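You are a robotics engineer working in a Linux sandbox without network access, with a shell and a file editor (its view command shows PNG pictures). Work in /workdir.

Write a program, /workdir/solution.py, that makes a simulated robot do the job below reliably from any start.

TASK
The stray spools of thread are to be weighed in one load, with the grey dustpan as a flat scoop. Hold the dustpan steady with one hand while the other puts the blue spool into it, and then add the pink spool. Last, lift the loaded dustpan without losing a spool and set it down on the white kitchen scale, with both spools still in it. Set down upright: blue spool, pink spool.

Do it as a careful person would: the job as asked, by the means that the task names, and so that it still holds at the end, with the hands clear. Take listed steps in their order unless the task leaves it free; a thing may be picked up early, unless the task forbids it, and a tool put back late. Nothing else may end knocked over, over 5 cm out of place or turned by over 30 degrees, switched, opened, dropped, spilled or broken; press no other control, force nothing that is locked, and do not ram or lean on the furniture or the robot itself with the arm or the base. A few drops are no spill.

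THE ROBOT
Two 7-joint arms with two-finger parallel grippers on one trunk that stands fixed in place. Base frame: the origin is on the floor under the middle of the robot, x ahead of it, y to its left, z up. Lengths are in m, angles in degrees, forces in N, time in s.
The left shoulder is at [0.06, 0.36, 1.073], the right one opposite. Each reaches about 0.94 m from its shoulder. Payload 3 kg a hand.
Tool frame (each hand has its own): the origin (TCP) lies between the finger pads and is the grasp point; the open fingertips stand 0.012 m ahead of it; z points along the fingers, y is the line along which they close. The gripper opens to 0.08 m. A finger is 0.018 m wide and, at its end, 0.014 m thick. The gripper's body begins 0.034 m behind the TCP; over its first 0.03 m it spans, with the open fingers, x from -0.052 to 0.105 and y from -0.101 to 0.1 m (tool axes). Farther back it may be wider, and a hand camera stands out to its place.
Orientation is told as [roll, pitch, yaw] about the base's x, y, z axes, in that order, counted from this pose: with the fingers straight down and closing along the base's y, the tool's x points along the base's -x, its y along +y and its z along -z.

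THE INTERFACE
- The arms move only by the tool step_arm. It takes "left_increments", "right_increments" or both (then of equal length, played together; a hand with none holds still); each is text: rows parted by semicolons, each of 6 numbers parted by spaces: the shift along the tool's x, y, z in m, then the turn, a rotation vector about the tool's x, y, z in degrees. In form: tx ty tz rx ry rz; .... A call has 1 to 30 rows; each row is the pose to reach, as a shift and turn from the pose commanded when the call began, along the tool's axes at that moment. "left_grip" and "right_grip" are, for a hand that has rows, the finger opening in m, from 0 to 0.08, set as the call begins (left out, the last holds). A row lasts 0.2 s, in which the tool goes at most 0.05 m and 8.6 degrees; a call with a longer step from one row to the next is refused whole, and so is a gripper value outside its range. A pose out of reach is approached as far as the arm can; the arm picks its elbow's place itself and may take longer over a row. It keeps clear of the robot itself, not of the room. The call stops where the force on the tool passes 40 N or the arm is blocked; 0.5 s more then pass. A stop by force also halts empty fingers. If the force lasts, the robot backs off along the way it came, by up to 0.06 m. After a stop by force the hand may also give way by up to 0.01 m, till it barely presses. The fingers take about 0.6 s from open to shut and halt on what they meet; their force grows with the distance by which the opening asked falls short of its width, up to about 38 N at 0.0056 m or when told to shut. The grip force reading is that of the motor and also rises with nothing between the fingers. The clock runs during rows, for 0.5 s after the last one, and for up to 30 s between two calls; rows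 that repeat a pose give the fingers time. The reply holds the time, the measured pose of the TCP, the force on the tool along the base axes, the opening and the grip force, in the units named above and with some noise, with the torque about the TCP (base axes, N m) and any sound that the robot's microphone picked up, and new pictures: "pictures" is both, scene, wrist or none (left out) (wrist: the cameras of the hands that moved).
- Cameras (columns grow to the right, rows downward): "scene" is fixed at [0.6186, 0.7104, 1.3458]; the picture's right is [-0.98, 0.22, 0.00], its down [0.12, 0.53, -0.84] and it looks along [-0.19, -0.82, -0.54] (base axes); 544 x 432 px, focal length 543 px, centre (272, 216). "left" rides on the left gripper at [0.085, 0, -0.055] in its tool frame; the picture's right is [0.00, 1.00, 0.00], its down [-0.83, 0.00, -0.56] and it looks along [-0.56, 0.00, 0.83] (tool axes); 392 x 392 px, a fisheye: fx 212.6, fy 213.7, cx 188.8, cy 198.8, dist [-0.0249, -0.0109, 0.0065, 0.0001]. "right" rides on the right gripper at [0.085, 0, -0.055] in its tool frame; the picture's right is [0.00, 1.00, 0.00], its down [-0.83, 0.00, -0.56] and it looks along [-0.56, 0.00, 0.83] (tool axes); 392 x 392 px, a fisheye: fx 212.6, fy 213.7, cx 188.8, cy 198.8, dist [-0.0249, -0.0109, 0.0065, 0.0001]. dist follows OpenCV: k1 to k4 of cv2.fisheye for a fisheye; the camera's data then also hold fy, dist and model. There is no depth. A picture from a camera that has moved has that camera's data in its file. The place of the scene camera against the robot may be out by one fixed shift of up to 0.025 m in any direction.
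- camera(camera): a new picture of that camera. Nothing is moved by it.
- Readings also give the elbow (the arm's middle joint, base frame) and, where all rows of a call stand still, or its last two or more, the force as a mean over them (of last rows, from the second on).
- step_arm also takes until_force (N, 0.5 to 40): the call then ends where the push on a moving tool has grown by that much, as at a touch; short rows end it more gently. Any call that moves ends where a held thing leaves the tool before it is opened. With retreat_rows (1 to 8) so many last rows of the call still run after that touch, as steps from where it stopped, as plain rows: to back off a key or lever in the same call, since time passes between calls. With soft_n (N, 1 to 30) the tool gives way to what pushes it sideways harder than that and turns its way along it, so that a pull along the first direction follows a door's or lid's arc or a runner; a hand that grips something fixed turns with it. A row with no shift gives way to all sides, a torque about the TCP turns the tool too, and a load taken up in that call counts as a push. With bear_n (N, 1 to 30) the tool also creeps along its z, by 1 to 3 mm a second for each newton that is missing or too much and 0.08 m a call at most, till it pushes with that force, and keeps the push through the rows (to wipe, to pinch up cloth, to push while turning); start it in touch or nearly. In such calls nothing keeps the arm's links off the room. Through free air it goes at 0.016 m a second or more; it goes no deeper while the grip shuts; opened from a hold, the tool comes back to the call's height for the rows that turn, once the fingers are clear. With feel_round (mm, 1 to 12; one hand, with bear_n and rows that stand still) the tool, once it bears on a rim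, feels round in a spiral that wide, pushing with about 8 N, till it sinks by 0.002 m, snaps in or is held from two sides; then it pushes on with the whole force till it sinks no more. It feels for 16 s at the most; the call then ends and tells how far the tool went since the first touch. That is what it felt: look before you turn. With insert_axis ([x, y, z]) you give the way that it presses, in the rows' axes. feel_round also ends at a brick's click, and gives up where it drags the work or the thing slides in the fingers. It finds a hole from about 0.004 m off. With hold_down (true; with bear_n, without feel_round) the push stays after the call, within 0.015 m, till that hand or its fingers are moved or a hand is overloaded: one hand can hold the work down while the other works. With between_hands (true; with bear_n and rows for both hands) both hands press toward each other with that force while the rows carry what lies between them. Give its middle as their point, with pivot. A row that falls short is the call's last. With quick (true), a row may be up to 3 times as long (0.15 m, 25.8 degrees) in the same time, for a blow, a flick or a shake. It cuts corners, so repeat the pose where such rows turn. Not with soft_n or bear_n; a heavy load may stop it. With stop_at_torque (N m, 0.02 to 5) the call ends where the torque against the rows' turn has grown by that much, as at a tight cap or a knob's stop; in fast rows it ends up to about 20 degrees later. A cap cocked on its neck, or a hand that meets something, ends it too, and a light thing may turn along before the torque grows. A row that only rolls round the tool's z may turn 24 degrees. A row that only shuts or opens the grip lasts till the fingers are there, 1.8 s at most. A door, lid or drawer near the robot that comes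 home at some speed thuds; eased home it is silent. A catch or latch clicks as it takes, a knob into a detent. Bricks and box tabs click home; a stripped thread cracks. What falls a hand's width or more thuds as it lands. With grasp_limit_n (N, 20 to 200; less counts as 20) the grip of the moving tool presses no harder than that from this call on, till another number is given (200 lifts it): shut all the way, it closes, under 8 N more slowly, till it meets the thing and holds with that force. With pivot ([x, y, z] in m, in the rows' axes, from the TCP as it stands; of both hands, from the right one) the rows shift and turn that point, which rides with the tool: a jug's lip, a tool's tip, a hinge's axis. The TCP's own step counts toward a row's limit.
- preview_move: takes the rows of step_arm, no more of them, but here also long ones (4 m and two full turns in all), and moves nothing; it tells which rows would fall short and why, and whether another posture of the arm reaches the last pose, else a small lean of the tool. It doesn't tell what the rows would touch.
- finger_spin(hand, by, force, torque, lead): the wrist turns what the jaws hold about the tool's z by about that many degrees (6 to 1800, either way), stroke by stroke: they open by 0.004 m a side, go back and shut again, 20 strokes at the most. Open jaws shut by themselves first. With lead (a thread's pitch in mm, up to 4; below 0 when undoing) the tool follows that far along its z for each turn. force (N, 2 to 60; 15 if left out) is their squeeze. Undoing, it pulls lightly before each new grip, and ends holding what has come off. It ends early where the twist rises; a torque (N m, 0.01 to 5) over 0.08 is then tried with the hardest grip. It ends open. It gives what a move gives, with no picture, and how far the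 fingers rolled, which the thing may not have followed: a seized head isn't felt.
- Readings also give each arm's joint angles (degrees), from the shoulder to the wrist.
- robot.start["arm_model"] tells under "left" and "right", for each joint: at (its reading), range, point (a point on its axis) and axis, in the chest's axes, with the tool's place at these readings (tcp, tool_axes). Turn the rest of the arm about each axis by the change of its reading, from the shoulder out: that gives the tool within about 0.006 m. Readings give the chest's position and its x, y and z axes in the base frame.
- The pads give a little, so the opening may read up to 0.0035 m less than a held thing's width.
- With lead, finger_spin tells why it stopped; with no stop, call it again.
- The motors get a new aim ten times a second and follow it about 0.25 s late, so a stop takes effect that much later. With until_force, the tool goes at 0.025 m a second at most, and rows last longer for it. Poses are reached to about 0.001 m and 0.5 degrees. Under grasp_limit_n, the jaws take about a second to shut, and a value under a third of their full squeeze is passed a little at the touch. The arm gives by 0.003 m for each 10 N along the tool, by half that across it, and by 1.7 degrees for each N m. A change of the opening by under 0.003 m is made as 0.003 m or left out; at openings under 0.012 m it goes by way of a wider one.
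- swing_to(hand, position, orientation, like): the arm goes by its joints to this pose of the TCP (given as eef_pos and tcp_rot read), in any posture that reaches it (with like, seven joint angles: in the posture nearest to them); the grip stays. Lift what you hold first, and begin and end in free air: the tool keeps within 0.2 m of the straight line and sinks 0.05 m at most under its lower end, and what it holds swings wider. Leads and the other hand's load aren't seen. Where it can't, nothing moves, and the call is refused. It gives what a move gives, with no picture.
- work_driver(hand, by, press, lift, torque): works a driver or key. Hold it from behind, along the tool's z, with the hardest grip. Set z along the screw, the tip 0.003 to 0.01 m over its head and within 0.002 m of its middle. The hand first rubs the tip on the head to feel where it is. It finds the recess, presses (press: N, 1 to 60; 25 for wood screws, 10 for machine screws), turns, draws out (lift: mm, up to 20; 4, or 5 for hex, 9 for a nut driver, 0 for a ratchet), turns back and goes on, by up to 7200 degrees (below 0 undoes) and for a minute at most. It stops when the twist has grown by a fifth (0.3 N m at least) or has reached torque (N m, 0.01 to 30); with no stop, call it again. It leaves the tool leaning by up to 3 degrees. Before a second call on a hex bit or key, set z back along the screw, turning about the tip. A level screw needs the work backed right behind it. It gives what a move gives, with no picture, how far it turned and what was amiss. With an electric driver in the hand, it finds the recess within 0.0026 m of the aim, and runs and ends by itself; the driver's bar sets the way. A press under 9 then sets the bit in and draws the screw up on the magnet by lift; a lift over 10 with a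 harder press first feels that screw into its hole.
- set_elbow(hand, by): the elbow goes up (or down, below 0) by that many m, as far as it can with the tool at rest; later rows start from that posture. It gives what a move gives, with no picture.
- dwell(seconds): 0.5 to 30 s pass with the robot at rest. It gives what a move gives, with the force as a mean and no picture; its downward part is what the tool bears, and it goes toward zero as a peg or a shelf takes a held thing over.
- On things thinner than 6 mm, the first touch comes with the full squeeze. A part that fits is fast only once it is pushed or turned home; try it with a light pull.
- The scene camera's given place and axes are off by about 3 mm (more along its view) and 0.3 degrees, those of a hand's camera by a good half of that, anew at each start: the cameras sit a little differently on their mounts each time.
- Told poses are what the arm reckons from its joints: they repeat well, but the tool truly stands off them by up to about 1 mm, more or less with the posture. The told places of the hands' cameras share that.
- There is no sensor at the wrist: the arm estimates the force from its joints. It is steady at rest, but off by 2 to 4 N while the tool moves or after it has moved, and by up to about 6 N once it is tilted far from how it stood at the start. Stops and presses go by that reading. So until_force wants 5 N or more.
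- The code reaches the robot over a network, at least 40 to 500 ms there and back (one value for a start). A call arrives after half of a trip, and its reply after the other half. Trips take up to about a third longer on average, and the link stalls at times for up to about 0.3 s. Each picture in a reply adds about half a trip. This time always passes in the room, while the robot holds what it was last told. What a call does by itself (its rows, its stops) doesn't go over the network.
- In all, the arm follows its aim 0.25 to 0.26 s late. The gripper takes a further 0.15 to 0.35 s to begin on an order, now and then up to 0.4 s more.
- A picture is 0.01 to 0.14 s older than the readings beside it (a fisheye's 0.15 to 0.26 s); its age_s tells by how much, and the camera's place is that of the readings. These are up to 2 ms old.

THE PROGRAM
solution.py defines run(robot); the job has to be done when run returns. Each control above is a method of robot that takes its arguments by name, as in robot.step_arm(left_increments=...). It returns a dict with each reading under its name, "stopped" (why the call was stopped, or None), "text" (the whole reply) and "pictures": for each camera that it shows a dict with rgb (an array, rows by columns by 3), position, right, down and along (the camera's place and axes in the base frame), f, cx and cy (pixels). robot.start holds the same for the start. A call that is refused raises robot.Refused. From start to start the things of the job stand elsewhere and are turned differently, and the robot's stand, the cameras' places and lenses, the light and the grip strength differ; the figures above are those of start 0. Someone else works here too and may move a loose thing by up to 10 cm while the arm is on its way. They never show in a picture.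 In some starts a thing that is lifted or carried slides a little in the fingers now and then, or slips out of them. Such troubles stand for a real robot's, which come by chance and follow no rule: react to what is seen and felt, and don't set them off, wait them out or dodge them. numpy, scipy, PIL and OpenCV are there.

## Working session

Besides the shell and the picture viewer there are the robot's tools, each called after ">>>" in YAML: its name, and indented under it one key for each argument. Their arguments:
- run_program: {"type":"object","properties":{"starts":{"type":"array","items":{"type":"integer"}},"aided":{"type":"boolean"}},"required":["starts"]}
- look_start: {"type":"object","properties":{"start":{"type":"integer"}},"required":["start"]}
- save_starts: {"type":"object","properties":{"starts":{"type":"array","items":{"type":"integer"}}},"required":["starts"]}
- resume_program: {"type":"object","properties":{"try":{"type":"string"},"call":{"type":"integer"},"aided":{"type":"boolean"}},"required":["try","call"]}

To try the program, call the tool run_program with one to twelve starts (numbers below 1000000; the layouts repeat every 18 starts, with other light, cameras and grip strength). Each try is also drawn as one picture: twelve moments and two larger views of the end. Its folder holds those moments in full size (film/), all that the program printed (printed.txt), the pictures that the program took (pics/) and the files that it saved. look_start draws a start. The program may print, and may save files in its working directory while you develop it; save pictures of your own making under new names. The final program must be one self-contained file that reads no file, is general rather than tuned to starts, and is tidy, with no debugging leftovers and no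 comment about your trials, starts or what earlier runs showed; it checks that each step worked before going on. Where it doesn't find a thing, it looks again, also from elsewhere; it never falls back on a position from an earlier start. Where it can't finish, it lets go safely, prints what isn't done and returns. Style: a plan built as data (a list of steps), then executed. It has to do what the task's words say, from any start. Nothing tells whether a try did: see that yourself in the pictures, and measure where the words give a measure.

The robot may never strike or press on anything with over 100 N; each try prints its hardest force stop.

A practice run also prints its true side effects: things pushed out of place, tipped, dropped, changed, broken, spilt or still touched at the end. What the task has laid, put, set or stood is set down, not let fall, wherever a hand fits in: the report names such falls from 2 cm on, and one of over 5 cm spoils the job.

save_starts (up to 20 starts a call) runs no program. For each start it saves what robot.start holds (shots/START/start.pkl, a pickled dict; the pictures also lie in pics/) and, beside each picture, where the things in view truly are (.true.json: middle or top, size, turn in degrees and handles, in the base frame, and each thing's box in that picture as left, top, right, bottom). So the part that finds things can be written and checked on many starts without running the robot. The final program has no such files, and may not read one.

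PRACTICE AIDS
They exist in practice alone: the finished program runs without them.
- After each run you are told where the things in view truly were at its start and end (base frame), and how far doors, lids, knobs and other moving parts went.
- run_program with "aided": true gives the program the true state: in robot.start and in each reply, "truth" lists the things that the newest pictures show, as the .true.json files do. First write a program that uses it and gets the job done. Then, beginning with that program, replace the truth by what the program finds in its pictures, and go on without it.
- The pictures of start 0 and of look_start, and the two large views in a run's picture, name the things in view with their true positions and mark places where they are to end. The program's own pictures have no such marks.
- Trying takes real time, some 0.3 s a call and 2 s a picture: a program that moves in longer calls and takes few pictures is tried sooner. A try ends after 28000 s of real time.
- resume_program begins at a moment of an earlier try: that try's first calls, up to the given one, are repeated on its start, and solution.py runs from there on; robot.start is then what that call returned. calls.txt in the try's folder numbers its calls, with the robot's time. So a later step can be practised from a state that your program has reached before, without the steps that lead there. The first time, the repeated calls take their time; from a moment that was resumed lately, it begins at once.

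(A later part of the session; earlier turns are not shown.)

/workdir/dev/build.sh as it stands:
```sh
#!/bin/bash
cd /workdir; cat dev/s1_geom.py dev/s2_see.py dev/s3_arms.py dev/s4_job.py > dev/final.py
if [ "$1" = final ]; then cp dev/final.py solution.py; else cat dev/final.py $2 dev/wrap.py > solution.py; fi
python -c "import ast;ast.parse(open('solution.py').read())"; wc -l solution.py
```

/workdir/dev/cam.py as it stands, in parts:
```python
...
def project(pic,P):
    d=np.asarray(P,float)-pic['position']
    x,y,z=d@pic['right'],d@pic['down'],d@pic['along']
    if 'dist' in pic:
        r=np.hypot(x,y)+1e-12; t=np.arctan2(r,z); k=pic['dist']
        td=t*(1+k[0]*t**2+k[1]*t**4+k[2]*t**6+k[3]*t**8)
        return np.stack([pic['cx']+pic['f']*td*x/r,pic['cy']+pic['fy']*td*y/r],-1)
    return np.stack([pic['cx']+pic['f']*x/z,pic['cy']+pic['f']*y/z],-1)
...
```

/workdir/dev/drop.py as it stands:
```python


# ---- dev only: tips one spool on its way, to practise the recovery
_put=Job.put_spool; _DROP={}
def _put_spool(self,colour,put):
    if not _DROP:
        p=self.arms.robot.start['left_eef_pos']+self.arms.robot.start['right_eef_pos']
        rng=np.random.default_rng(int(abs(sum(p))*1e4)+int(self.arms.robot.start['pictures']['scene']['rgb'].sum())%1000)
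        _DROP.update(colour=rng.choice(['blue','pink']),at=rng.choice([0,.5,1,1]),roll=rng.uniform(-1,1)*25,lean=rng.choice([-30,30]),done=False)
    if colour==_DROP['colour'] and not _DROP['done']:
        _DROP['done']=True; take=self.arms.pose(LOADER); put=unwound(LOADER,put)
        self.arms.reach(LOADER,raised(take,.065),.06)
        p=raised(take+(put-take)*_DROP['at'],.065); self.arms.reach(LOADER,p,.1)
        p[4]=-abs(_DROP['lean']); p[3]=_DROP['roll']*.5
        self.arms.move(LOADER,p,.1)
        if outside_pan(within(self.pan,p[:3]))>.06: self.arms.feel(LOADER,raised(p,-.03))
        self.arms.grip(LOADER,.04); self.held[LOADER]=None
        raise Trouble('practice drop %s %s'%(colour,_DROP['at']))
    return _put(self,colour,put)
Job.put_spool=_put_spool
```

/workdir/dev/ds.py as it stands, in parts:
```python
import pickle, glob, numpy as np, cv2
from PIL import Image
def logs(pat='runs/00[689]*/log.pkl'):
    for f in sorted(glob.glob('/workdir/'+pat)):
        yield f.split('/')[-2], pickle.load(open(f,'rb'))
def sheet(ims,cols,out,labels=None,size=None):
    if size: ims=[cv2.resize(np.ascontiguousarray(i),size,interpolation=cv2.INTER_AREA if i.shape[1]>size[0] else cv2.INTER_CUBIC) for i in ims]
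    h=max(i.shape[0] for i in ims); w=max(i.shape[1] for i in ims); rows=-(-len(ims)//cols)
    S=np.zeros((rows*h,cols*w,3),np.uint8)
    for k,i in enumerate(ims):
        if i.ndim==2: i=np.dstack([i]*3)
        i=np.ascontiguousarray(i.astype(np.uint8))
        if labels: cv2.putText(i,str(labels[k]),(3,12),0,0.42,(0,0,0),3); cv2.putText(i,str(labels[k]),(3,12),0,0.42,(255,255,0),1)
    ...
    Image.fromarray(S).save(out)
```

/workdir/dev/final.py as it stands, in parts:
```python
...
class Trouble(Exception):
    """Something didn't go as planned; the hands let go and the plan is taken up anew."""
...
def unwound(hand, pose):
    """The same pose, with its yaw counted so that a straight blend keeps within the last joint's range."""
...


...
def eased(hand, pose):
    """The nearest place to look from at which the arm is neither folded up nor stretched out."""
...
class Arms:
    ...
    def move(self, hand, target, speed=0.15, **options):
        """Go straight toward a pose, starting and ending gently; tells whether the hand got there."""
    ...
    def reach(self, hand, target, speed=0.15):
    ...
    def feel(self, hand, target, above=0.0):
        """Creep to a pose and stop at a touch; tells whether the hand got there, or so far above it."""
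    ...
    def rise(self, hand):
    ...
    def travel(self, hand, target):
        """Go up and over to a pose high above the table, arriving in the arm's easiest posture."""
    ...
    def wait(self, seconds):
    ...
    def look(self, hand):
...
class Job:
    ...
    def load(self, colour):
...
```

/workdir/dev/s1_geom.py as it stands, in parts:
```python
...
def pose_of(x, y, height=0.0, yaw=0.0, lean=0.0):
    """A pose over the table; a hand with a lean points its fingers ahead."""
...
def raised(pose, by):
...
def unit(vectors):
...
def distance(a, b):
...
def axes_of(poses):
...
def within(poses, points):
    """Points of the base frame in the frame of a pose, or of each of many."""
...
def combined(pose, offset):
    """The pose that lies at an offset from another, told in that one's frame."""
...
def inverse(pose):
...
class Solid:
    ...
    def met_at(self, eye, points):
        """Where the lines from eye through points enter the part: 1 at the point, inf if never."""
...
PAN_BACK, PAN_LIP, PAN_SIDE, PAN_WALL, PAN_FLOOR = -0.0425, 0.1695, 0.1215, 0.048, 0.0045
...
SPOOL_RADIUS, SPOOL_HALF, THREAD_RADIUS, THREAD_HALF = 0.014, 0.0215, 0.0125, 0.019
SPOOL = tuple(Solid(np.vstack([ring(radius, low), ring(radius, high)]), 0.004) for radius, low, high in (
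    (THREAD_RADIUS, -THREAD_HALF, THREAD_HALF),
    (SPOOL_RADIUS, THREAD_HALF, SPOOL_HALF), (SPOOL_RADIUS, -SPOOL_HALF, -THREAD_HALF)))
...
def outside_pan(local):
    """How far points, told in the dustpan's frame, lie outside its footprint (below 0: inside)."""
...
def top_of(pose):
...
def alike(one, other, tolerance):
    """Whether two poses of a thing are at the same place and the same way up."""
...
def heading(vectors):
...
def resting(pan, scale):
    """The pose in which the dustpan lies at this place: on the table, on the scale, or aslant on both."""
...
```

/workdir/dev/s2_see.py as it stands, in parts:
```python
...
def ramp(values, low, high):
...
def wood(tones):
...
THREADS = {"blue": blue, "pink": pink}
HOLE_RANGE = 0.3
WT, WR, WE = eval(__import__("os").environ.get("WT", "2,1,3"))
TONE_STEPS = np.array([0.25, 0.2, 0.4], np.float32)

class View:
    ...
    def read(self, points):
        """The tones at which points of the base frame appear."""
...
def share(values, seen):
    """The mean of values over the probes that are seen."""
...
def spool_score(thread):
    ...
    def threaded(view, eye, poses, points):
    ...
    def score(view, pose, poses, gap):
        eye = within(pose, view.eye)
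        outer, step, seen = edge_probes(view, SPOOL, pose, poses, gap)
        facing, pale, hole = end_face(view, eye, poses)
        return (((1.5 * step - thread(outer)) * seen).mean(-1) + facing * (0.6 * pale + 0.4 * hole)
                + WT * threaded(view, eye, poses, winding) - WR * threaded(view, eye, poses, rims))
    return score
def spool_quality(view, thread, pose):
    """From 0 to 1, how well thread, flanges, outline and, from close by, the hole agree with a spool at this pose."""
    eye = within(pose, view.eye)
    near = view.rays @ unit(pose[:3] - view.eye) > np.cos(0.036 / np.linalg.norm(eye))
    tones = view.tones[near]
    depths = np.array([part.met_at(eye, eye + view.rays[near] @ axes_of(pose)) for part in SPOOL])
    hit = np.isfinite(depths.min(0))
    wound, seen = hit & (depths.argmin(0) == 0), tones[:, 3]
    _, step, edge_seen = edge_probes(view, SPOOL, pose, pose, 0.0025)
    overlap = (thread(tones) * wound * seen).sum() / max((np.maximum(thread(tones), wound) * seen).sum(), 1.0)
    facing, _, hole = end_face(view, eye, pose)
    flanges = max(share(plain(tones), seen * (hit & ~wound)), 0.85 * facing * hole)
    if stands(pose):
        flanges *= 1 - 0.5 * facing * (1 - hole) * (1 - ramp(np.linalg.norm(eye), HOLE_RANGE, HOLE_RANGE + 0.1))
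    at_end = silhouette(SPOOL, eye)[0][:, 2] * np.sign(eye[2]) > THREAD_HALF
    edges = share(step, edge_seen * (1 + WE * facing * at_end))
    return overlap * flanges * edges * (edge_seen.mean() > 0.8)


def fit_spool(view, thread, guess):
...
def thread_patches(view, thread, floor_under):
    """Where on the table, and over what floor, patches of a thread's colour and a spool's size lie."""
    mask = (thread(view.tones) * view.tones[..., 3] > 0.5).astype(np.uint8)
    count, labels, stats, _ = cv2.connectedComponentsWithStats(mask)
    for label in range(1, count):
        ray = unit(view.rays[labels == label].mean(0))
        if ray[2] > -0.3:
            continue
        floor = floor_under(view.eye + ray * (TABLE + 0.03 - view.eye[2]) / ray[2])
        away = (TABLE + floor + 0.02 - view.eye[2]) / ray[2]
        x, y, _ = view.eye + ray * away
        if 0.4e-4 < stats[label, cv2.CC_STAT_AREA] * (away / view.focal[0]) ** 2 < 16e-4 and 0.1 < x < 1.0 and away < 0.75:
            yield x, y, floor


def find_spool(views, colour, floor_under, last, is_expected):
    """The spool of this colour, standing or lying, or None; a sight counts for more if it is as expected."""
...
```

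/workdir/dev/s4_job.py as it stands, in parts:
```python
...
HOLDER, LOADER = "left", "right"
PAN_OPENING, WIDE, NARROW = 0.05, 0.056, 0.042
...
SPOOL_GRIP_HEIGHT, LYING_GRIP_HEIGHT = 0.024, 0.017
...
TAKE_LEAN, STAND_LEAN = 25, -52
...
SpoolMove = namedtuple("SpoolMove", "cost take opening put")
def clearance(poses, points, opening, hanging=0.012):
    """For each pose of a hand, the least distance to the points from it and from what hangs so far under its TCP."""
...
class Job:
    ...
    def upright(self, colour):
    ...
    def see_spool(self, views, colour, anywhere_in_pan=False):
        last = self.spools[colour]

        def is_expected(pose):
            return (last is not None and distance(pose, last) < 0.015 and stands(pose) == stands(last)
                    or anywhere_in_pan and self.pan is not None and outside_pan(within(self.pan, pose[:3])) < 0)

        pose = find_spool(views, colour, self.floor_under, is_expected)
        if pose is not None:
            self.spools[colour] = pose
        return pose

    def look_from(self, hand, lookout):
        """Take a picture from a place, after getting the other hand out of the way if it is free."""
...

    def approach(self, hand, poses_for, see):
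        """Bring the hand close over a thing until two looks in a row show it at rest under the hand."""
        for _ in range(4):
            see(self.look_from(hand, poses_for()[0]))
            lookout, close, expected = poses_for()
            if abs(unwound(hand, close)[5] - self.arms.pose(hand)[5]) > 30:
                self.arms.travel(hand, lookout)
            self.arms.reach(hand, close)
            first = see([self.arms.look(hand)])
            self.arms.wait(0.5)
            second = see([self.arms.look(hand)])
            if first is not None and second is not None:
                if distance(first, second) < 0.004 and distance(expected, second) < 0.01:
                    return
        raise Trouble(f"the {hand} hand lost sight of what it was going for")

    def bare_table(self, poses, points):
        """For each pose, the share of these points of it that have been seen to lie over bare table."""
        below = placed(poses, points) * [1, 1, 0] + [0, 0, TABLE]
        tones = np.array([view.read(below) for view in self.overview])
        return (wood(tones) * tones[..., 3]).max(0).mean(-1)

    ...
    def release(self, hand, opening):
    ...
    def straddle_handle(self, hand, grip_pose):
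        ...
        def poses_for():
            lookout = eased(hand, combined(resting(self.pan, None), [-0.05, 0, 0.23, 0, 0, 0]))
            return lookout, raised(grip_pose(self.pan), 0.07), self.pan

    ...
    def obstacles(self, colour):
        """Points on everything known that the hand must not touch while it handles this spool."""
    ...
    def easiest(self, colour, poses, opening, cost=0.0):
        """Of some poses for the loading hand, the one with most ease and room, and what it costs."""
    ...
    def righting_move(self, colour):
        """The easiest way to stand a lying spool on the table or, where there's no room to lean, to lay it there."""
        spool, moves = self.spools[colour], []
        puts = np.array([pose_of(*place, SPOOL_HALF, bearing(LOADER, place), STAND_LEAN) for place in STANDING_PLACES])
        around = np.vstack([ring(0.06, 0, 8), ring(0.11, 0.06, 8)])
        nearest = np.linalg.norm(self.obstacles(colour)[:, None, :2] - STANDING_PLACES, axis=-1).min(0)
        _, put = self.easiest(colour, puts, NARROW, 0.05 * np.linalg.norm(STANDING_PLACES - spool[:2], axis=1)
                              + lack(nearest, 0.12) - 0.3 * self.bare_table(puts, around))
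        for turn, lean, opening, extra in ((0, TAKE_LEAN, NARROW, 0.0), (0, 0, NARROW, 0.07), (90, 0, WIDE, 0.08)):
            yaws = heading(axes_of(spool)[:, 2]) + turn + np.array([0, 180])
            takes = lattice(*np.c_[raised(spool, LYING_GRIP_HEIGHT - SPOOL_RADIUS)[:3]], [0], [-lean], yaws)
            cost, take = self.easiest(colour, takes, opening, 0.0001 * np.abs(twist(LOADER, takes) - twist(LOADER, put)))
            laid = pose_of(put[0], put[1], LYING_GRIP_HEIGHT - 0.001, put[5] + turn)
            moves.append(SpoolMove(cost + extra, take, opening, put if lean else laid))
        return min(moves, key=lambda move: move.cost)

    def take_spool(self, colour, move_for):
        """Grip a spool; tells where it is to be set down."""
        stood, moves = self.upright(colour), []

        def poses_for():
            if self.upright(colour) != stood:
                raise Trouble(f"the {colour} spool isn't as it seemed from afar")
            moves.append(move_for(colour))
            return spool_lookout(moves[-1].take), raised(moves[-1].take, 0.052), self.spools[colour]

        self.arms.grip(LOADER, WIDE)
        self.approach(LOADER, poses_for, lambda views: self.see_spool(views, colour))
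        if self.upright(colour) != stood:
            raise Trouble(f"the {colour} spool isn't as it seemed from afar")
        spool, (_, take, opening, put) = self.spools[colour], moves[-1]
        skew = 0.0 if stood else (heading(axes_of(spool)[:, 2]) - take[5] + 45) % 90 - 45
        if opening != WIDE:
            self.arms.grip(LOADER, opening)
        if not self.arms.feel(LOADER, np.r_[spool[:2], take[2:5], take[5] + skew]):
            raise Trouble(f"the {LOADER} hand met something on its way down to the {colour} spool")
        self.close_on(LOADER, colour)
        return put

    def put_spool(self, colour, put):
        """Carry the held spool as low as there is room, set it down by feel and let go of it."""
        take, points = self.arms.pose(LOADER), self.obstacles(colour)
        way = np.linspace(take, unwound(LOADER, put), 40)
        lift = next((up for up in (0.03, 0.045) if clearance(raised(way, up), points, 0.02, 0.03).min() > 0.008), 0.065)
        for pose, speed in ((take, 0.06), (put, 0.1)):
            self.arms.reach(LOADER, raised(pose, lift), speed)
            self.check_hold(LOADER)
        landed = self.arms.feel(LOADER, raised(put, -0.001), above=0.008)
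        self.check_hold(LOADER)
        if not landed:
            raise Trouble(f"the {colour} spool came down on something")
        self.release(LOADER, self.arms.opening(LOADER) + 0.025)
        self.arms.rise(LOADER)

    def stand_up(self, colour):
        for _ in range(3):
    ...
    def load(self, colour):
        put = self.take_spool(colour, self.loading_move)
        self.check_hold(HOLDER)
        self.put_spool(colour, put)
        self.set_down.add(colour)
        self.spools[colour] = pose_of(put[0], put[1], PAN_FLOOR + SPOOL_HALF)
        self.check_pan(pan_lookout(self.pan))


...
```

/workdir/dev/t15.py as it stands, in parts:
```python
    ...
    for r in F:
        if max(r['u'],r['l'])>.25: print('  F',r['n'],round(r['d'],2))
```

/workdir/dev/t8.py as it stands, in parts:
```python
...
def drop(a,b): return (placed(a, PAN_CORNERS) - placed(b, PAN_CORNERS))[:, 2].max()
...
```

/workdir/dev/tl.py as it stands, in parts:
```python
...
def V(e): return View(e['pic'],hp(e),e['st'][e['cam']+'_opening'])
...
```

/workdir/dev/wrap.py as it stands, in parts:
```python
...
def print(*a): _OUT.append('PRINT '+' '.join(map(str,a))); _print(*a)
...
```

View /workdir/tmp/a.png

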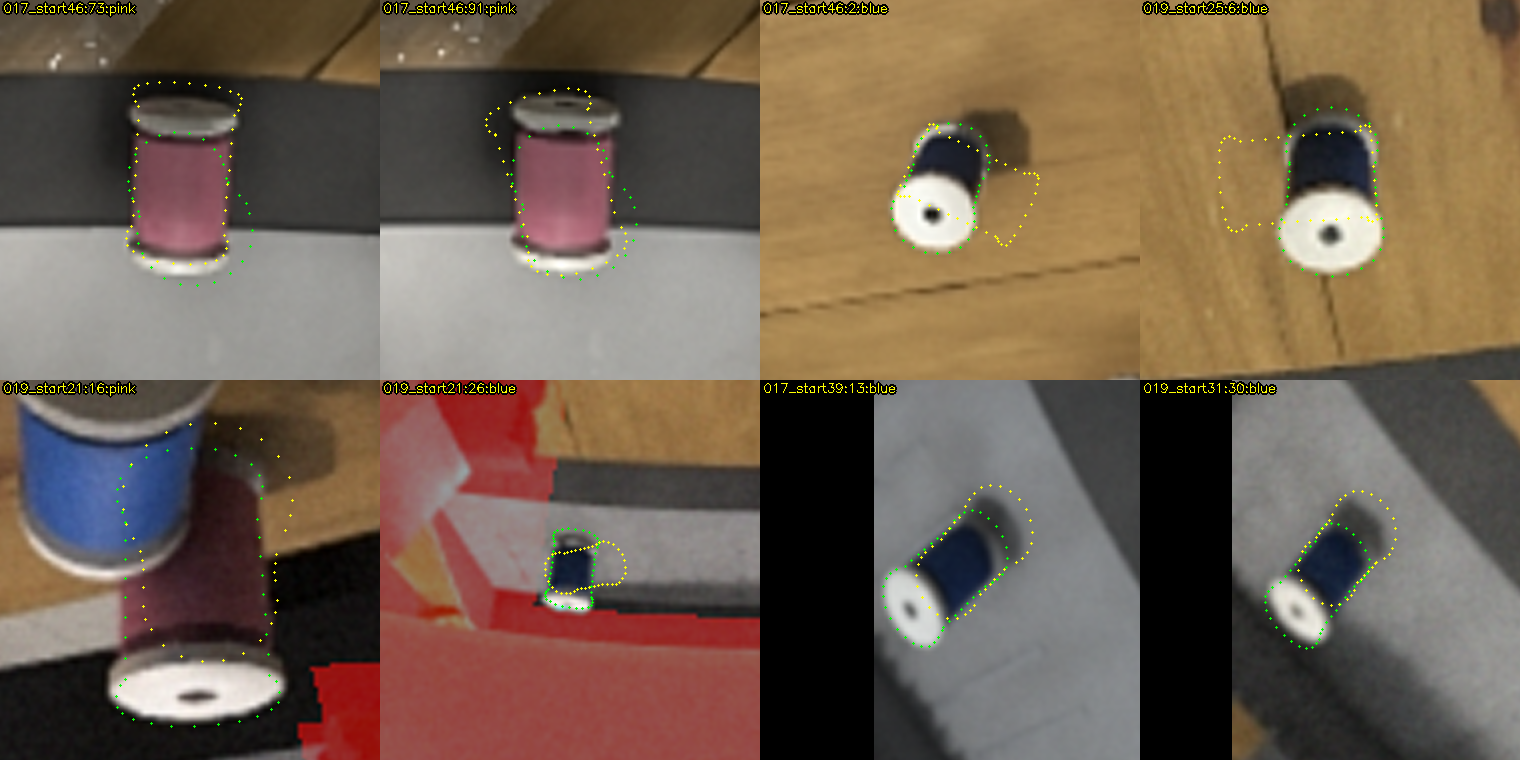

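```bash
cd /workdir; cat > dev/t16.py <<'E'
import sys; sys.path.insert(0,'dev')
from tl import *
ims=[]
for a in sys.argv[1:]:
    r,i,col=a.split(':'); e=pickle.load(open(glob.glob('runs/'+r+'/log.pkl')[0],'rb'))[int(i)]
    view=V(e); thread=THREADS[col]; c=e['known'][col]['centre']
    q,pose=fit_spool(view,thread,np.r_[c,0,0,0])
    eye = within(pose, view.eye)
    near = view.rays @ unit(pose[:3] - view.eye) > np.cos(0.036 / np.linalg.norm(eye))
    tones = view.tones[near]
    depths = np.array([part.met_at(eye, eye + view.rays[near] @ axes_of(pose)) for part in SPOOL])
    hit = np.isfinite(depths.min(0))
    wound, seen = hit & (depths.argmin(0) == 0), tones[:, 3]
    print(a,q,(thread(tones)*wound).sum(),wound.sum(),(thread(tones)*~wound).sum(),np.percentile(tones[wound],[10,50,90],axis=0).round(2).tolist(), np.median(e['pic']['rgb'][near][wound],0))
    u,w=cam.project(e['pic'],np.array([c]))[0].astype(int)
    ims+=[cv2.resize(np.ascontiguousarray(x[w-30:w+30,u-30:u+30]),(360,360),interpolation=0) for x in (e['pic']['rgb'],(255*thread(view.tones)).astype(np.uint8))]
sheet(ims,4,'tmp/a.png')
E
python dev/t16.py 017_start46:2:blue 019_start25:6:blue
```

```text
017_start46:2:blue 0.27918890817978864 66.842766 215 0.0 [[-0.09, -0.24, 3.62, 1.0], [0.01, -0.09, 3.87, 1.0], [0.09, 0.08, 4.86, 1.0]] [35. 37. 45.]
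019_start25:6:blue 0.32320386793287814 145.07755 378 0.0 [[-0.16, -0.29, 3.47, 1.0], [-0.02, -0.09, 3.79, 1.0], [0.1, 0.14, 4.64, 1.0]] [32. 34. 41.]
```

View /workdir/tmp/a.png

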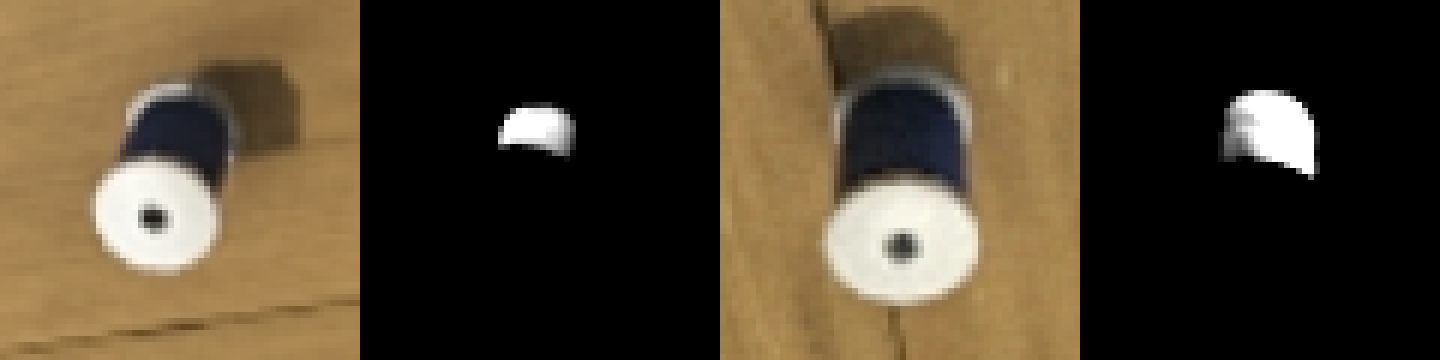

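```bash
cd /workdir; python - <<'E'
s=open('dev/s2_see.py').read()
s=s.replace('WT, WR, WE = eval(__import__("os").environ.get("WT", "2,1,3"))\n','')
s=s.replace("WT * threaded(view, eye, poses, winding) - WR * threaded","2 * threaded(view, eye, poses, winding) - threaded").replace("WE * facing","3 * facing")
s=s.replace('''    overlap = (thread(tones) * wound * seen).sum() / max((np.maximum(thread(tones), wound) * seen).sum(), 1.0)
''','''    shaded = 0.5 * (1 - ramp(tones[:, 2], 3.8, 4.2)) * (1 - wood(tones))
    overlap = share(np.maximum(thread(tones), shaded) * wound, np.maximum(thread(tones), wound) * seen)
''')
s=s.replace('''        if 0.4e-4 < stats[label, cv2.CC_STAT_AREA] * (away / view.focal[0]) ** 2 < 16e-4 and 0.1 < x < 1.0 and away < 0.75:
''','''        area = stats[label, cv2.CC_STAT_AREA] * (away / view.focal[0]) ** 2
        if 0.4e-4 < area < 16e-4 and 0.1 < x < 0.9 and away < 0.75:
''')
open('dev/s2_see.py','w').write(s)

s=open('dev/s4_job.py').read()
s=s.replace("pose = find_spool(views, colour, self.floor_under, is_expected)","pose = find_spool(views, colour, self.floor_under, last, is_expected)")
a=s.index('    def approach(self'); b=s.index('    def bare_table(')
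s=s[:a]+'''    def approach(self, hand, poses_for, see):
        """Bring the hand close over a thing until two looks in a row show it at rest under the hand."""
        for _ in range(4):
            lookout = poses_for()[0]
            if all(see(self.look_from(hand, eased(hand, raised(lookout, up)))) is None for up in (0.0, 0.13)):
                break
            lookout, close, expected = poses_for()
            if abs(unwound(hand, close)[5] - self.arms.pose(hand)[5]) > 30 or distance(lookout, self.arms.pose(hand)) > 0.06:
                self.arms.travel(hand, lookout)
            self.arms.reach(hand, close)
            first = see([self.arms.look(hand)])
            self.arms.wait(0.5)
            second = see([self.arms.look(hand)])
            if first is not None and second is not None and alike(first, second, 0.004) and alike(expected, second, 0.01):
                return
        raise Trouble(f"the {hand} hand lost sight of what it was going for")

'''+s[b:]
a=s.index('        for turn, lean, opening, extra in ((0, TAKE_LEAN'); b=s.index('    def take_spool(')
s=s[:a]+'''        # At a lean the hand must come from the spool's top. A spool that is only laid gets its top outward.
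        middle = raised(spool, LYING_GRIP_HEIGHT - SPOOL_RADIUS)
        for turn, lean, opening, extra in ((180, TAKE_LEAN, NARROW, 0.0), (180, 0, NARROW, 0.07), (0, 0, NARROW, 0.07),
                                           (90, 0, WIDE, 0.08), (-90, 0, WIDE, 0.08)):
            cost, take = self.easiest(colour, [[*middle[:3], 0, -lean, heading(top_of(spool)) + turn]], opening, extra)
            laid = pose_of(put[0], put[1], LYING_GRIP_HEIGHT - 0.001, put[5] + turn)
            moves.append(SpoolMove(cost, take, opening, put if lean else laid))
        return min(moves, key=lambda move: move.cost)

'''+s[b:]
s=s.replace('''        if self.upright(colour) != stood:
            raise Trouble(f"the {colour} spool isn't as it seemed from afar")
        spool, (_, take''','''        spool, (_, take''')
s=s.replace("(heading(axes_of(spool)[:, 2]) - take[5] + 45)","(heading(top_of(spool)) - take[5] + 45)")
s=s.replace('''        self.release(LOADER, self.arms.opening(LOADER) + 0.025)
        self.arms.rise(LOADER)
''','''        self.release(LOADER, self.arms.opening(LOADER) + 0.025)
        self.spools[colour] = combined(self.arms.pose(LOADER), combined(inverse(take), self.spools[colour]))
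        self.arms.rise(LOADER)
''')
s=s.replace('''        self.spools[colour] = pose_of(put[0], put[1], PAN_FLOOR + SPOOL_HALF)
''','')
s=s.replace("lookout = eased(hand, combined(resting(self.pan, None), [-0.05, 0, 0.23, 0, 0, 0]))","lookout = eased(hand, combined(resting(self.pan, None), [-0.05, 0, 0.23, 0, 0, 0]))")
open('dev/s4_job.py','w').write(s)
s=open('dev/t15.py').read()
s=s.replace("round(r['d'],2))","r['lp'][:2])")
open('dev/t15.py','w').write(s)
s=open('dev/drop.py').read()
s=s.replace("if outside_pan(within(self.pan,p[:3]))>.06: self.arms.feel(LOADER,raised(p,-.03))","""q=next((raised(p,-d) for d in (.045,.035,.025,.018) if clearance(raised(p,-d)[None],self.obstacles(colour),.04,.03)[0]>.006),p); self.arms.feel(LOADER,q)""")
open('dev/drop.py','w').write(s)
E
export OMP_NUM_THREADS=1 OPENBLAS_NUM_THREADS=1; python dev/t13.py tmp/fits.pkl 017 018 019; python dev/t15.py tmp/fits.pkl; dev/build.sh dev dev/drop.py
```

```text
875
near upright 294 u [0.   0.   0.47 0.61 0.71 0.74 0.75] l [0.01 0.02 0.03 0.06 0.22 0.3  0.33] err [ 0.04  0.35  0.67  2.29  4.24  7.48 12.91]
near lying 57 u [0.02 0.02 0.03 0.09 0.15 0.2  0.21] l [0.27 0.29 0.38 0.58 0.7  0.81 0.81] err [0.3  0.61 1.73 3.55 5.67 6.92 7.63]
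near false 24 [0.   0.   0.   0.1  0.21 0.25 0.28]
  U 018_start46:15 blue 0.19 stand_up/take_spool/approach u 0.00 l 0.30
  U 018_start46:16 blue 0.19 stand_up/take_spool/approach u 0.00 l 0.30
  L 017_start46:73 pink 0.23 hold_pan/look_into_pan/look u 0.02 l 0.32
  L 017_start46:82 pink 0.23 hold_pan/look_into_pan/look u 0.03 l 0.33
  L 017_start46:100 pink 0.23 hold_pan/look_into_pan/look u 0.03 l 0.29
  L 019_start21:14 blue 0.23 stand_up/take_spool/approach u 0.07 l 0.27
  F 019_start20:11 blue 0.23 stand_up/take_spool/approach u 0.03 l 0.28 [0.3  0.19]
far upright 269 u [0.   0.   0.26 0.54 0.63 0.67 0.8 ] l [0.   0.02 0.04 0.11 0.25 0.33 0.36] err [ 0.21  0.57  1.48  3.31  7.12 15.83 46.42]
far lying 39 u [0.   0.   0.03 0.05 0.17 0.26 0.31] l [0.34 0.35 0.37 0.49 0.58 0.62 0.64] err [ 0.42  0.5   2.36  3.78  5.36  7.54 11.1 ]
far false 127 [0.   0.   0.   0.12 0.23 0.27 0.28]
  U 017_start39:56 blue 0.42 survey/look u 0.36 l 0.30
  U 017_start39:66 blue 0.42 survey/look u 0.34 l 0.29
  U 017_start46:47 blue 0.30 load/approach/look u 0.00 l 0.32
  L 019_start27:15 blue 0.47 survey/look_from/look u 0.31 l 0.43
  F 017_start39:48 blue 0.67 survey/look u 0.27 l 0.23 [0.84 0.86]
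  F 017_start39:85 blue 0.67 survey/look u 0.28 l 0.23 [0.84 0.85]
  F 017_start39:95 blue 0.67 survey/look u 0.25 l 0.24 [0.84 0.85]
  F 017_start39:105 blue 0.68 survey/look u 0.28 l 0.24 [0.85 0.86]
  F 017_start39:115 blue 0.67 survey/look u 0.27 l 0.23 [0.84 0.85]
  F 019_start23:10 blue 0.41 survey/look_from/look u 0.25 l 0.12 [ 0.23 -0.06]
  F 019_start23:60 blue 0.41 survey/look_from/look u 0.25 l 0.12 [ 0.23 -0.06]
1241 solution.py
```

>>> run_program:
  starts: [20,21,25,27,29,31,32,33]
  aided: true

```text
start 20: the program ran to its end; ended at 266 s after 153 calls; force stops 0; side effects: none; picture: runs/020_start20/film.png
truly, at the start (base frame, m): dustpan middle [0.48, 0.258, 0.772], turned -90.0 degrees; thread spool middle [0.468, -0.03, 0.761], turned 57.0 degrees; dustpan top [0.48, 0.22, 0.745], turned -90.0 degrees; thread spool middle [0.49, -0.223, 0.761], turned -109.0 degrees; kitchen scale pan top [0.763, -0.22, 0.758], turned -90.0 degrees; kitchen scale tare button middle [0.663, -0.285, 0.759], slid to -0.0 (shut 0.0, open 0.002); kitchen scale middle [0.745, -0.22, 0.749], turned -90.0 degrees; flat poly bag middle [0.822, 0.08, 0.742], its own corners [[0.636, 0.204, 0.744], [0.645, -0.055, 0.747], [1.018, -0.043, 0.74], [1.009, 0.217, 0.741]], 100% lying open; lint roller middle [0.722, 0.473, 0.763], turned -69.0 degrees
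truly, at the end (base frame, m): dustpan middle [0.741, -0.155, 0.79], turned -45.0 degrees; thread spool middle [0.817, -0.17, 0.783], turned 124.0 degrees; dustpan top [0.768, -0.182, 0.763], turned -45.0 degrees; thread spool middle [0.762, -0.229, 0.783], turned -18.0 degrees; kitchen scale pan top [0.763, -0.22, 0.758], turned -90.0 degrees; kitchen scale tare button middle [0.663, -0.285, 0.759], slid to -0.0 (shut 0.0, open 0.002); kitchen scale middle [0.745, -0.22, 0.749], turned -90.0 degrees; lot card middle [0.935, -0.18, 0.741], turned -93.0 degrees; lint roller middle [0.722, 0.473, 0.763], turned -69.0 degrees; flat poly bag middle [0.822, 0.08, 0.742], its own corners [[0.636, 0.204, 0.744], [0.645, -0.055, 0.747], [1.018, -0.043, 0.74], [1.009, 0.217, 0.74]], 100% lying open; ink pad middle [1.025, -0.335, 0.748], turned -90.0 degrees
truly, parts that move: kitchen scale tare button slides from 0 (shut) to 2 (open) mm: -0 at the start, -0 to -0 on the way, -0 at the end; sticky roll turns from 0 (shut) to 360 (open) degrees: -0 at the start, -0 to -0 on the way, -0 at the end
Trouble: practice drop pink 1.0.
Done: the dustpan is on the scale with both spools upright in it.

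start 21: the program ran to its end; ended at 265 s after 155 calls; force stops 0; side effects: none; picture: runs/020_start21/film.png
truly, at the start (base frame, m): dustpan middle [0.48, 0.258, 0.772], turned -90.0 degrees; thread spool middle [0.471, -0.249, 0.761], turned 109.0 degrees; dustpan top [0.48, 0.22, 0.745], turned -90.0 degrees; thread spool middle [0.383, -0.092, 0.761], turned -165.0 degrees; kitchen scale pan top [0.763, -0.22, 0.758], turned -90.0 degrees; kitchen scale tare button middle [0.663, -0.285, 0.759], slid to -0.0 (shut 0.0, open 0.002); kitchen scale middle [0.745, -0.22, 0.749], turned -90.0 degrees; lint roller middle [0.722, 0.473, 0.763], turned -69.0 degrees; flat poly bag middle [0.822, 0.08, 0.742], its own corners [[0.636, 0.204, 0.744], [0.645, -0.055, 0.747], [1.018, -0.043, 0.74], [1.009, 0.217, 0.741]], 100% lying open; sticky roll middle [0.802, 0.503, 0.763], turned to -0.0 degrees (shut 0.0, open 360.0); lot card middle [0.935, -0.18, 0.741], turned -93.0 degrees; ink pad middle [1.025, -0.335, 0.748], turned -90.0 degrees
truly, at the end (base frame, m): dustpan middle [0.741, -0.154, 0.79], turned -45.0 degrees; thread spool middle [0.818, -0.172, 0.783], turned 112.0 degrees; dustpan top [0.768, -0.181, 0.763], turned -45.0 degrees; thread spool middle [0.763, -0.23, 0.783], turned 170.0 degrees; kitchen scale pan top [0.763, -0.22, 0.758], turned -90.0 degrees; kitchen scale tare button middle [0.663, -0.285, 0.759], slid to -0.0 (shut 0.0, open 0.002); kitchen scale middle [0.745, -0.22, 0.749], turned -90.0 degrees; lot card middle [0.935, -0.18, 0.741], turned -93.0 degrees; lint roller middle [0.722, 0.473, 0.763], turned -69.0 degrees; flat poly bag middle [0.822, 0.08, 0.742], its own corners [[0.636, 0.204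, 0.744], [0.645, -0.055, 0.747], [1.018, -0.043, 0.74], [1.009, 0.217, 0.74]], 100% lying open; ink pad middle [1.025, -0.335, 0.748], turned -90.0 degrees
truly, parts that move: kitchen scale tare button slides from 0 (shut) to 2 (open) mm: -0 at the start, -0 to -0 on the way, -0 at the end; sticky roll turns from 0 (shut) to 360 (open) degrees: -0 at the start, -0 to -0 on the way, -0 at the end
Trouble: practice drop blue 0.5.
Done: the dustpan is on the scale with both spools upright in it.

start 25: the program ran to its end; ended at 328 s after 175 calls; force stops 0; side effects: none; picture: runs/020_start25/film.png
truly, at the start (base frame, m): dustpan middle [0.48, 0.258, 0.772], turned -90.0 degrees; thread spool middle [0.458, -0.016, 0.761], turned 2.0 degrees; dustpan top [0.48, 0.22, 0.745], turned -90.0 degrees; thread spool middle [0.553, -0.291, 0.761], turned 24.0 degrees; kitchen scale pan top [0.763, -0.22, 0.758], turned -90.0 degrees; kitchen scale tare button middle [0.663, -0.285, 0.759], slid to -0.0 (shut 0.0, open 0.002); kitchen scale middle [0.745, -0.22, 0.749], turned -90.0 degrees; flat poly bag middle [0.822, 0.08, 0.742], its own corners [[0.636, 0.204, 0.744], [0.645, -0.055, 0.747], [1.018, -0.043, 0.74], [1.009, 0.217, 0.741]], 100% lying open; lot card middle [0.935, -0.18, 0.741], turned -93.0 degrees; lint roller middle [0.722, 0.473, 0.763], turned -69.0 degrees
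truly, at the end (base frame, m): dustpan middle [0.74, -0.157, 0.79], turned -40.0 degrees; thread spool middle [0.817, -0.168, 0.783], turned 61.0 degrees; dustpan top [0.769, -0.181, 0.763], turned -40.0 degrees; thread spool middle [0.765, -0.229, 0.783], turned -177.0 degrees; kitchen scale pan top [0.763, -0.22, 0.758], turned -90.0 degrees; kitchen scale tare button middle [0.663, -0.285, 0.759], slid to -0.0 (shut 0.0, open 0.002); kitchen scale middle [0.745, -0.22, 0.749], turned -90.0 degrees; lot card middle [0.935, -0.18, 0.741], turned -93.0 degrees; lint roller middle [0.722, 0.473, 0.763], turned -69.0 degrees; flat poly bag middle [0.822, 0.08, 0.742], its own corners [[0.636, 0.204, 0.744], [0.645, -0.055, 0.747], [1.018, -0.043, 0.74], [1.009, 0.217, 0.74]], 100% lying open; ink pad middle [1.025, -0.335, 0.748], turned -90.0 degrees
truly, parts that move: kitchen scale tare button slides from 0 (shut) to 2 (open) mm: -0 at the start, -0 to -0 on the way, -0 at the end; sticky roll turns from 0 (shut) to 360 (open) degrees: -0 at the start, -0 to -0 on the way, -0 at the end
Trouble: practice drop pink 1.0.
Done: the dustpan is on the scale with both spools upright in it.

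start 27: the program ran to its end; ended at 299 s after 173 calls; force stops 0; side effects: none; picture: runs/020_start27/film.png
truly, at the start (base frame, m): dustpan middle [0.38, 0.308, 0.772], turned -90.0 degrees; thread spool middle [0.409, -0.077, 0.761], turned 60.0 degrees; dustpan top [0.38, 0.27, 0.745], turned -90.0 degrees; thread spool middle [0.365, -0.215, 0.761], turned 156.0 degrees; kitchen scale pan top [0.663, -0.17, 0.758], turned -90.0 degrees; kitchen scale tare button middle [0.563, -0.235, 0.759], slid to -0.0 (shut 0.0, open 0.002); kitchen scale middle [0.645, -0.17, 0.749], turned -90.0 degrees; flat poly bag middle [0.723, 0.13, 0.742], its own corners [[0.536, 0.254, 0.744], [0.545, -0.005, 0.747], [0.918, 0.007, 0.74], [0.909, 0.267, 0.741]], 100% lying open; lint roller middle [0.622, 0.523, 0.763], turned -69.0 degrees; lot card middle [0.835, -0.13, 0.741], turned -93.0 degrees
truly, at the end (base frame, m): dustpan middle [0.637, -0.169, 0.79], turned -5.0 degrees; thread spool middle [0.708, -0.134, 0.783], turned 76.0 degrees; dustpan top [0.675, -0.172, 0.763], turned -5.0 degrees; thread spool middle [0.7, -0.214, 0.783], turned -68.0 degrees; kitchen scale pan top [0.663, -0.17, 0.758], turned -90.0 degrees; kitchen scale tare button middle [0.563, -0.235, 0.759], slid to -0.0 (shut 0.0, open 0.002); kitchen scale middle [0.645, -0.17, 0.749], turned -90.0 degrees; lint roller middle [0.622, 0.523, 0.763], turned -69.0 degrees; lot card middle [0.835, -0.13, 0.741], turned -93.0 degrees; sticky roll middle [0.702, 0.553, 0.763], turned to -0.0 degrees (shut 0.0, open 360.0); flat poly bag middle [0.723, 0.13, 0.742], its own corners [[0.536, 0.254, 0.744], [0.545, -0.005, 0.747], [0.918, 0.007, 0.74], [0.909,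 0.267, 0.741]], 100% lying open; ink pad middle [0.925, -0.285, 0.748], turned -90.0 degrees
truly, parts that move: kitchen scale tare button slides from 0 (shut) to 2 (open) mm: -0 at the start, -0 to -0 on the way, -0 at the end; sticky roll turns from 0 (shut) to 360 (open) degrees: -0 at the start, -0 to -0 on the way, -0 at the end
Trouble: the left hand met something on its way down to the handle.
Trouble: practice drop blue 1.0.
Done: the dustpan is on the scale with both spools upright in it.

start 29: the program ran to its end; ended at 219 s after 145 calls; force stops 0; side effects: none; picture: runs/020_start29/film.png
truly, at the start (base frame, m): dustpan middle [0.385, 0.229, 0.772], turned -89.0 degrees; thread spool middle [0.496, -0.118, 0.761], turned -112.0 degrees; dustpan top [0.386, 0.191, 0.745], turned -89.0 degrees; thread spool middle [0.547, -0.011, 0.761], turned 90.0 degrees; kitchen scale pan top [0.713, -0.22, 0.758], turned -90.0 degrees; kitchen scale tare button middle [0.613, -0.285, 0.759], slid to -0.0 (shut 0.0, open 0.002); lint roller middle [0.671, 0.473, 0.763], turned -69.0 degrees; kitchen scale middle [0.695, -0.22, 0.749], turned -90.0 degrees; sticky roll middle [0.751, 0.503, 0.763], turned to -0.0 degrees (shut 0.0, open 360.0); flat poly bag middle [0.772, 0.081, 0.742], its own corners [[0.586, 0.204, 0.744], [0.595, -0.055, 0.747], [0.968, -0.043, 0.74], [0.959, 0.217, 0.741]], 100% lying open
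truly, at the end (base frame, m): dustpan middle [0.689, -0.196, 0.79], turned -5.0 degrees; thread spool middle [0.76, -0.159, 0.783], turned -86.0 degrees; dustpan top [0.726, -0.2, 0.763], turned -5.0 degrees; thread spool middle [0.755, -0.239, 0.783], turned -157.0 degrees; kitchen scale pan top [0.713, -0.22, 0.758], turned -90.0 degrees; kitchen scale tare button middle [0.613, -0.285, 0.759], slid to -0.0 (shut 0.0, open 0.002); kitchen scale middle [0.695, -0.22, 0.749], turned -90.0 degrees; lint roller middle [0.671, 0.473, 0.763], turned -69.0 degrees; lot card middle [0.885, -0.18, 0.741], turned -93.0 degrees; flat poly bag middle [0.772, 0.081, 0.742], its own corners [[0.586, 0.204, 0.744], [0.595, -0.055, 0.747], [0.968, -0.043, 0.74], [0.959, 0.217, 0.741]], 100% lying open; sticky roll middle [0.751, 0.503, 0.763], turned to -0.0 degrees (shut 0.0, open 360.0); ink pad middle [0.975, -0.335, 0.748], turned -90.0 degrees
truly, parts that move: kitchen scale tare button slides from 0 (shut) to 2 (open) mm: -0 at the start, -0 to -0 on the way, -0 at the end; sticky roll turns from 0 (shut) to 360 (open) degrees: -0 at the start, -0 to -0 on the way, -0 at the end
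Trouble: practice drop blue 0.5.
Done: the dustpan is on the scale with both spools upright in it.

start 31: the program ran to its end; ended at 217 s after 135 calls; force stops 0; side effects: none; picture: runs/020_start31/film.png
truly, at the start (base frame, m): dustpan middle [0.433, 0.094, 0.772], turned -90.0 degrees; thread spool middle [0.371, -0.296, 0.761], turned -77.0 degrees; dustpan top [0.433, 0.056, 0.745], turned -90.0 degrees; thread spool middle [0.429, -0.186, 0.761], turned -168.0 degrees; kitchen scale pan top [0.713, -0.27, 0.758], turned -90.0 degrees; flat poly bag middle [0.772, 0.031, 0.742], its own corners [[0.586, 0.154, 0.744], [0.595, -0.105, 0.747], [0.968, -0.093, 0.74], [0.959, 0.167, 0.741]], 100% lying open; kitchen scale tare button middle [0.613, -0.335, 0.759], slid to -0.0 (shut 0.0, open 0.002); kitchen scale middle [0.695, -0.27, 0.749], turned -90.0 degrees; lint roller middle [0.671, 0.423, 0.763], turned -69.0 degrees
truly, at the end (base frame, m): dustpan middle [0.697, -0.21, 0.79], turned -45.0 degrees; thread spool middle [0.773, -0.226, 0.783], turned -83.0 degrees; dustpan top [0.724, -0.237, 0.763], turned -45.0 degrees; thread spool middle [0.719, -0.284, 0.783], turned -124.0 degrees; kitchen scale pan top [0.713, -0.27, 0.758], turned -90.0 degrees; kitchen scale tare button middle [0.613, -0.335, 0.759], slid to -0.0 (shut 0.0, open 0.002); kitchen scale middle [0.695, -0.27, 0.749], turned -90.0 degrees; lot card middle [0.885, -0.23, 0.741], turned -93.0 degrees; lint roller middle [0.671, 0.423, 0.763], turned -69.0 degrees; flat poly bag middle [0.772, 0.031, 0.742], its own corners [[0.586, 0.154, 0.744], [0.595, -0.105, 0.747], [0.968, -0.093, 0.74], [0.959, 0.167, 0.74]], 100% lying open; sticky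 roll middle [0.751, 0.453, 0.763], turned to -0.0 degrees (shut 0.0, open 360.0); ink pad middle [0.975, -0.385, 0.748], turned -90.0 degrees
truly, parts that move: kitchen scale tare button slides from 0 (shut) to 2 (open) mm: -0 at the start, -0 to -0 on the way, -0 at the end; sticky roll turns from 0 (shut) to 360 (open) degrees: -0 at the start, -0 to -0 on the way, -0 at the end
Trouble: practice drop pink 1.0.
Done: the dustpan is on the scale with both spools upright in it.

start 32: the program ran to its end; ended at 251 s after 151 calls; force stops 0; side effects: none; picture: runs/020_start32/film.png
truly, at the start (base frame, m): dustpan middle [0.43, 0.258, 0.772], turned -90.0 degrees; thread spool middle [0.548, 0.011, 0.761], turned 77.0 degrees; dustpan top [0.43, 0.22, 0.745], turned -90.0 degrees; thread spool middle [0.393, -0.245, 0.761], turned -23.0 degrees; kitchen scale pan top [0.713, -0.22, 0.758], turned -90.0 degrees; kitchen scale tare button middle [0.613, -0.285, 0.759], slid to -0.0 (shut 0.0, open 0.002); kitchen scale middle [0.695, -0.22, 0.749], turned -90.0 degrees; lint roller middle [0.672, 0.473, 0.763], turned -69.0 degrees; sticky roll middle [0.752, 0.503, 0.763], turned to -0.0 degrees (shut 0.0, open 360.0); lot card middle [0.885, -0.18, 0.741], turned -93.0 degrees; flat poly bag middle [0.772, 0.08, 0.742], its own corners [[0.586, 0.204, 0.744], [0.595, -0.055, 0.747], [0.968, -0.043, 0.74], [0.959, 0.217, 0.741]], 100% lying open
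truly, at the end (base frame, m): dustpan middle [0.687, -0.203, 0.79], turned -5.0 degrees; thread spool middle [0.757, -0.167, 0.783], turned -177.0 degrees; dustpan top [0.724, -0.207, 0.763], turned -5.0 degrees; thread spool middle [0.75, -0.247, 0.783], turned 73.0 degrees; kitchen scale pan top [0.713, -0.22, 0.758], turned -90.0 degrees; kitchen scale tare button middle [0.613, -0.285, 0.759], slid to -0.0 (shut 0.0, open 0.002); kitchen scale middle [0.695, -0.22, 0.749], turned -90.0 degrees; lint roller middle [0.672, 0.473, 0.763], turned -69.0 degrees; lot card middle [0.885, -0.18, 0.741], turned -93.0 degrees; flat poly bag middle [0.772, 0.08, 0.742], its own corners [[0.586, 0.204, 0.744], [0.595, -0.055, 0.747], [0.968, -0.043, 0.74], [0.959, 0.217, 0.74]], 100% lying open; sticky roll middle [0.752, 0.503, 0.763], turned to -0.0 degrees (shut 0.0, open 360.0); ink pad middle [0.975, -0.335, 0.748], turned -90.0 degrees
truly, parts that move: kitchen scale tare button slides from 0 (shut) to 2 (open) mm: -0 at the start, -0 to -0 on the way, -0 at the end; sticky roll turns from 0 (shut) to 360 (open) degrees: -0 at the start, -0 to -0 on the way, -0 at the end
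Trouble: practice drop pink 0.0.
Done: the dustpan is on the scale with both spools upright in it.

start 33: the program ran to its end; ended at 260 s after 150 calls; force stops 0; side effects: none; picture: runs/020_start33/film.png
truly, at the start (base frame, m): dustpan middle [0.43, 0.308, 0.772], turned -90.0 degrees; thread spool middle [0.375, -0.056, 0.761], turned -38.0 degrees; dustpan top [0.43, 0.27, 0.745], turned -90.0 degrees; thread spool middle [0.524, -0.067, 0.761], turned -164.0 degrees; kitchen scale pan top [0.713, -0.17, 0.758], turned -90.0 degrees; kitchen scale tare button middle [0.613, -0.235, 0.759], slid to -0.0 (shut 0.0, open 0.002); kitchen scale middle [0.695, -0.17, 0.749], turned -90.0 degrees; lint roller middle [0.671, 0.523, 0.763], turned -69.0 degrees; flat poly bag middle [0.772, 0.131, 0.742], its own corners [[0.586, 0.254, 0.744], [0.595, -0.005, 0.747], [0.968, 0.007, 0.74], [0.959, 0.267, 0.741]], 100% lying open
truly, at the end (base frame, m): dustpan middle [0.689, -0.169, 0.79], turned -5.0 degrees; thread spool middle [0.76, -0.135, 0.783], turned -3.0 degrees; dustpan top [0.726, -0.172, 0.763], turned -5.0 degrees; thread spool middle [0.751, -0.214, 0.783], turned -93.0 degrees; kitchen scale pan top [0.713, -0.17, 0.758], turned -90.0 degrees; kitchen scale tare button middle [0.613, -0.235, 0.759], slid to -0.0 (shut 0.0, open 0.002); kitchen scale middle [0.695, -0.17, 0.749], turned -90.0 degrees; lint roller middle [0.671, 0.523, 0.763], turned -69.0 degrees; lot card middle [0.885, -0.13, 0.741], turned -93.0 degrees; flat poly bag middle [0.772, 0.131, 0.742], its own corners [[0.586, 0.254, 0.744], [0.595, -0.005, 0.747], [0.968, 0.007, 0.74], [0.959, 0.267, 0.741]], 100% lying open; ink pad middle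 [0.975, -0.285, 0.748], turned -90.0 degrees; sticky roll middle [0.751, 0.553, 0.763], turned to -0.0 degrees (shut 0.0, open 360.0)
truly, parts that move: kitchen scale tare button slides from 0 (shut) to 2 (open) mm: -0 at the start, -0 to -0 on the way, -0 at the end; sticky roll turns from 0 (shut) to 360 (open) degrees: -0 at the start, -0 to -0 on the way, -0 at the end
Trouble: practice drop pink 1.0.
Done: the dustpan is on the scale with both spools upright in it.
```

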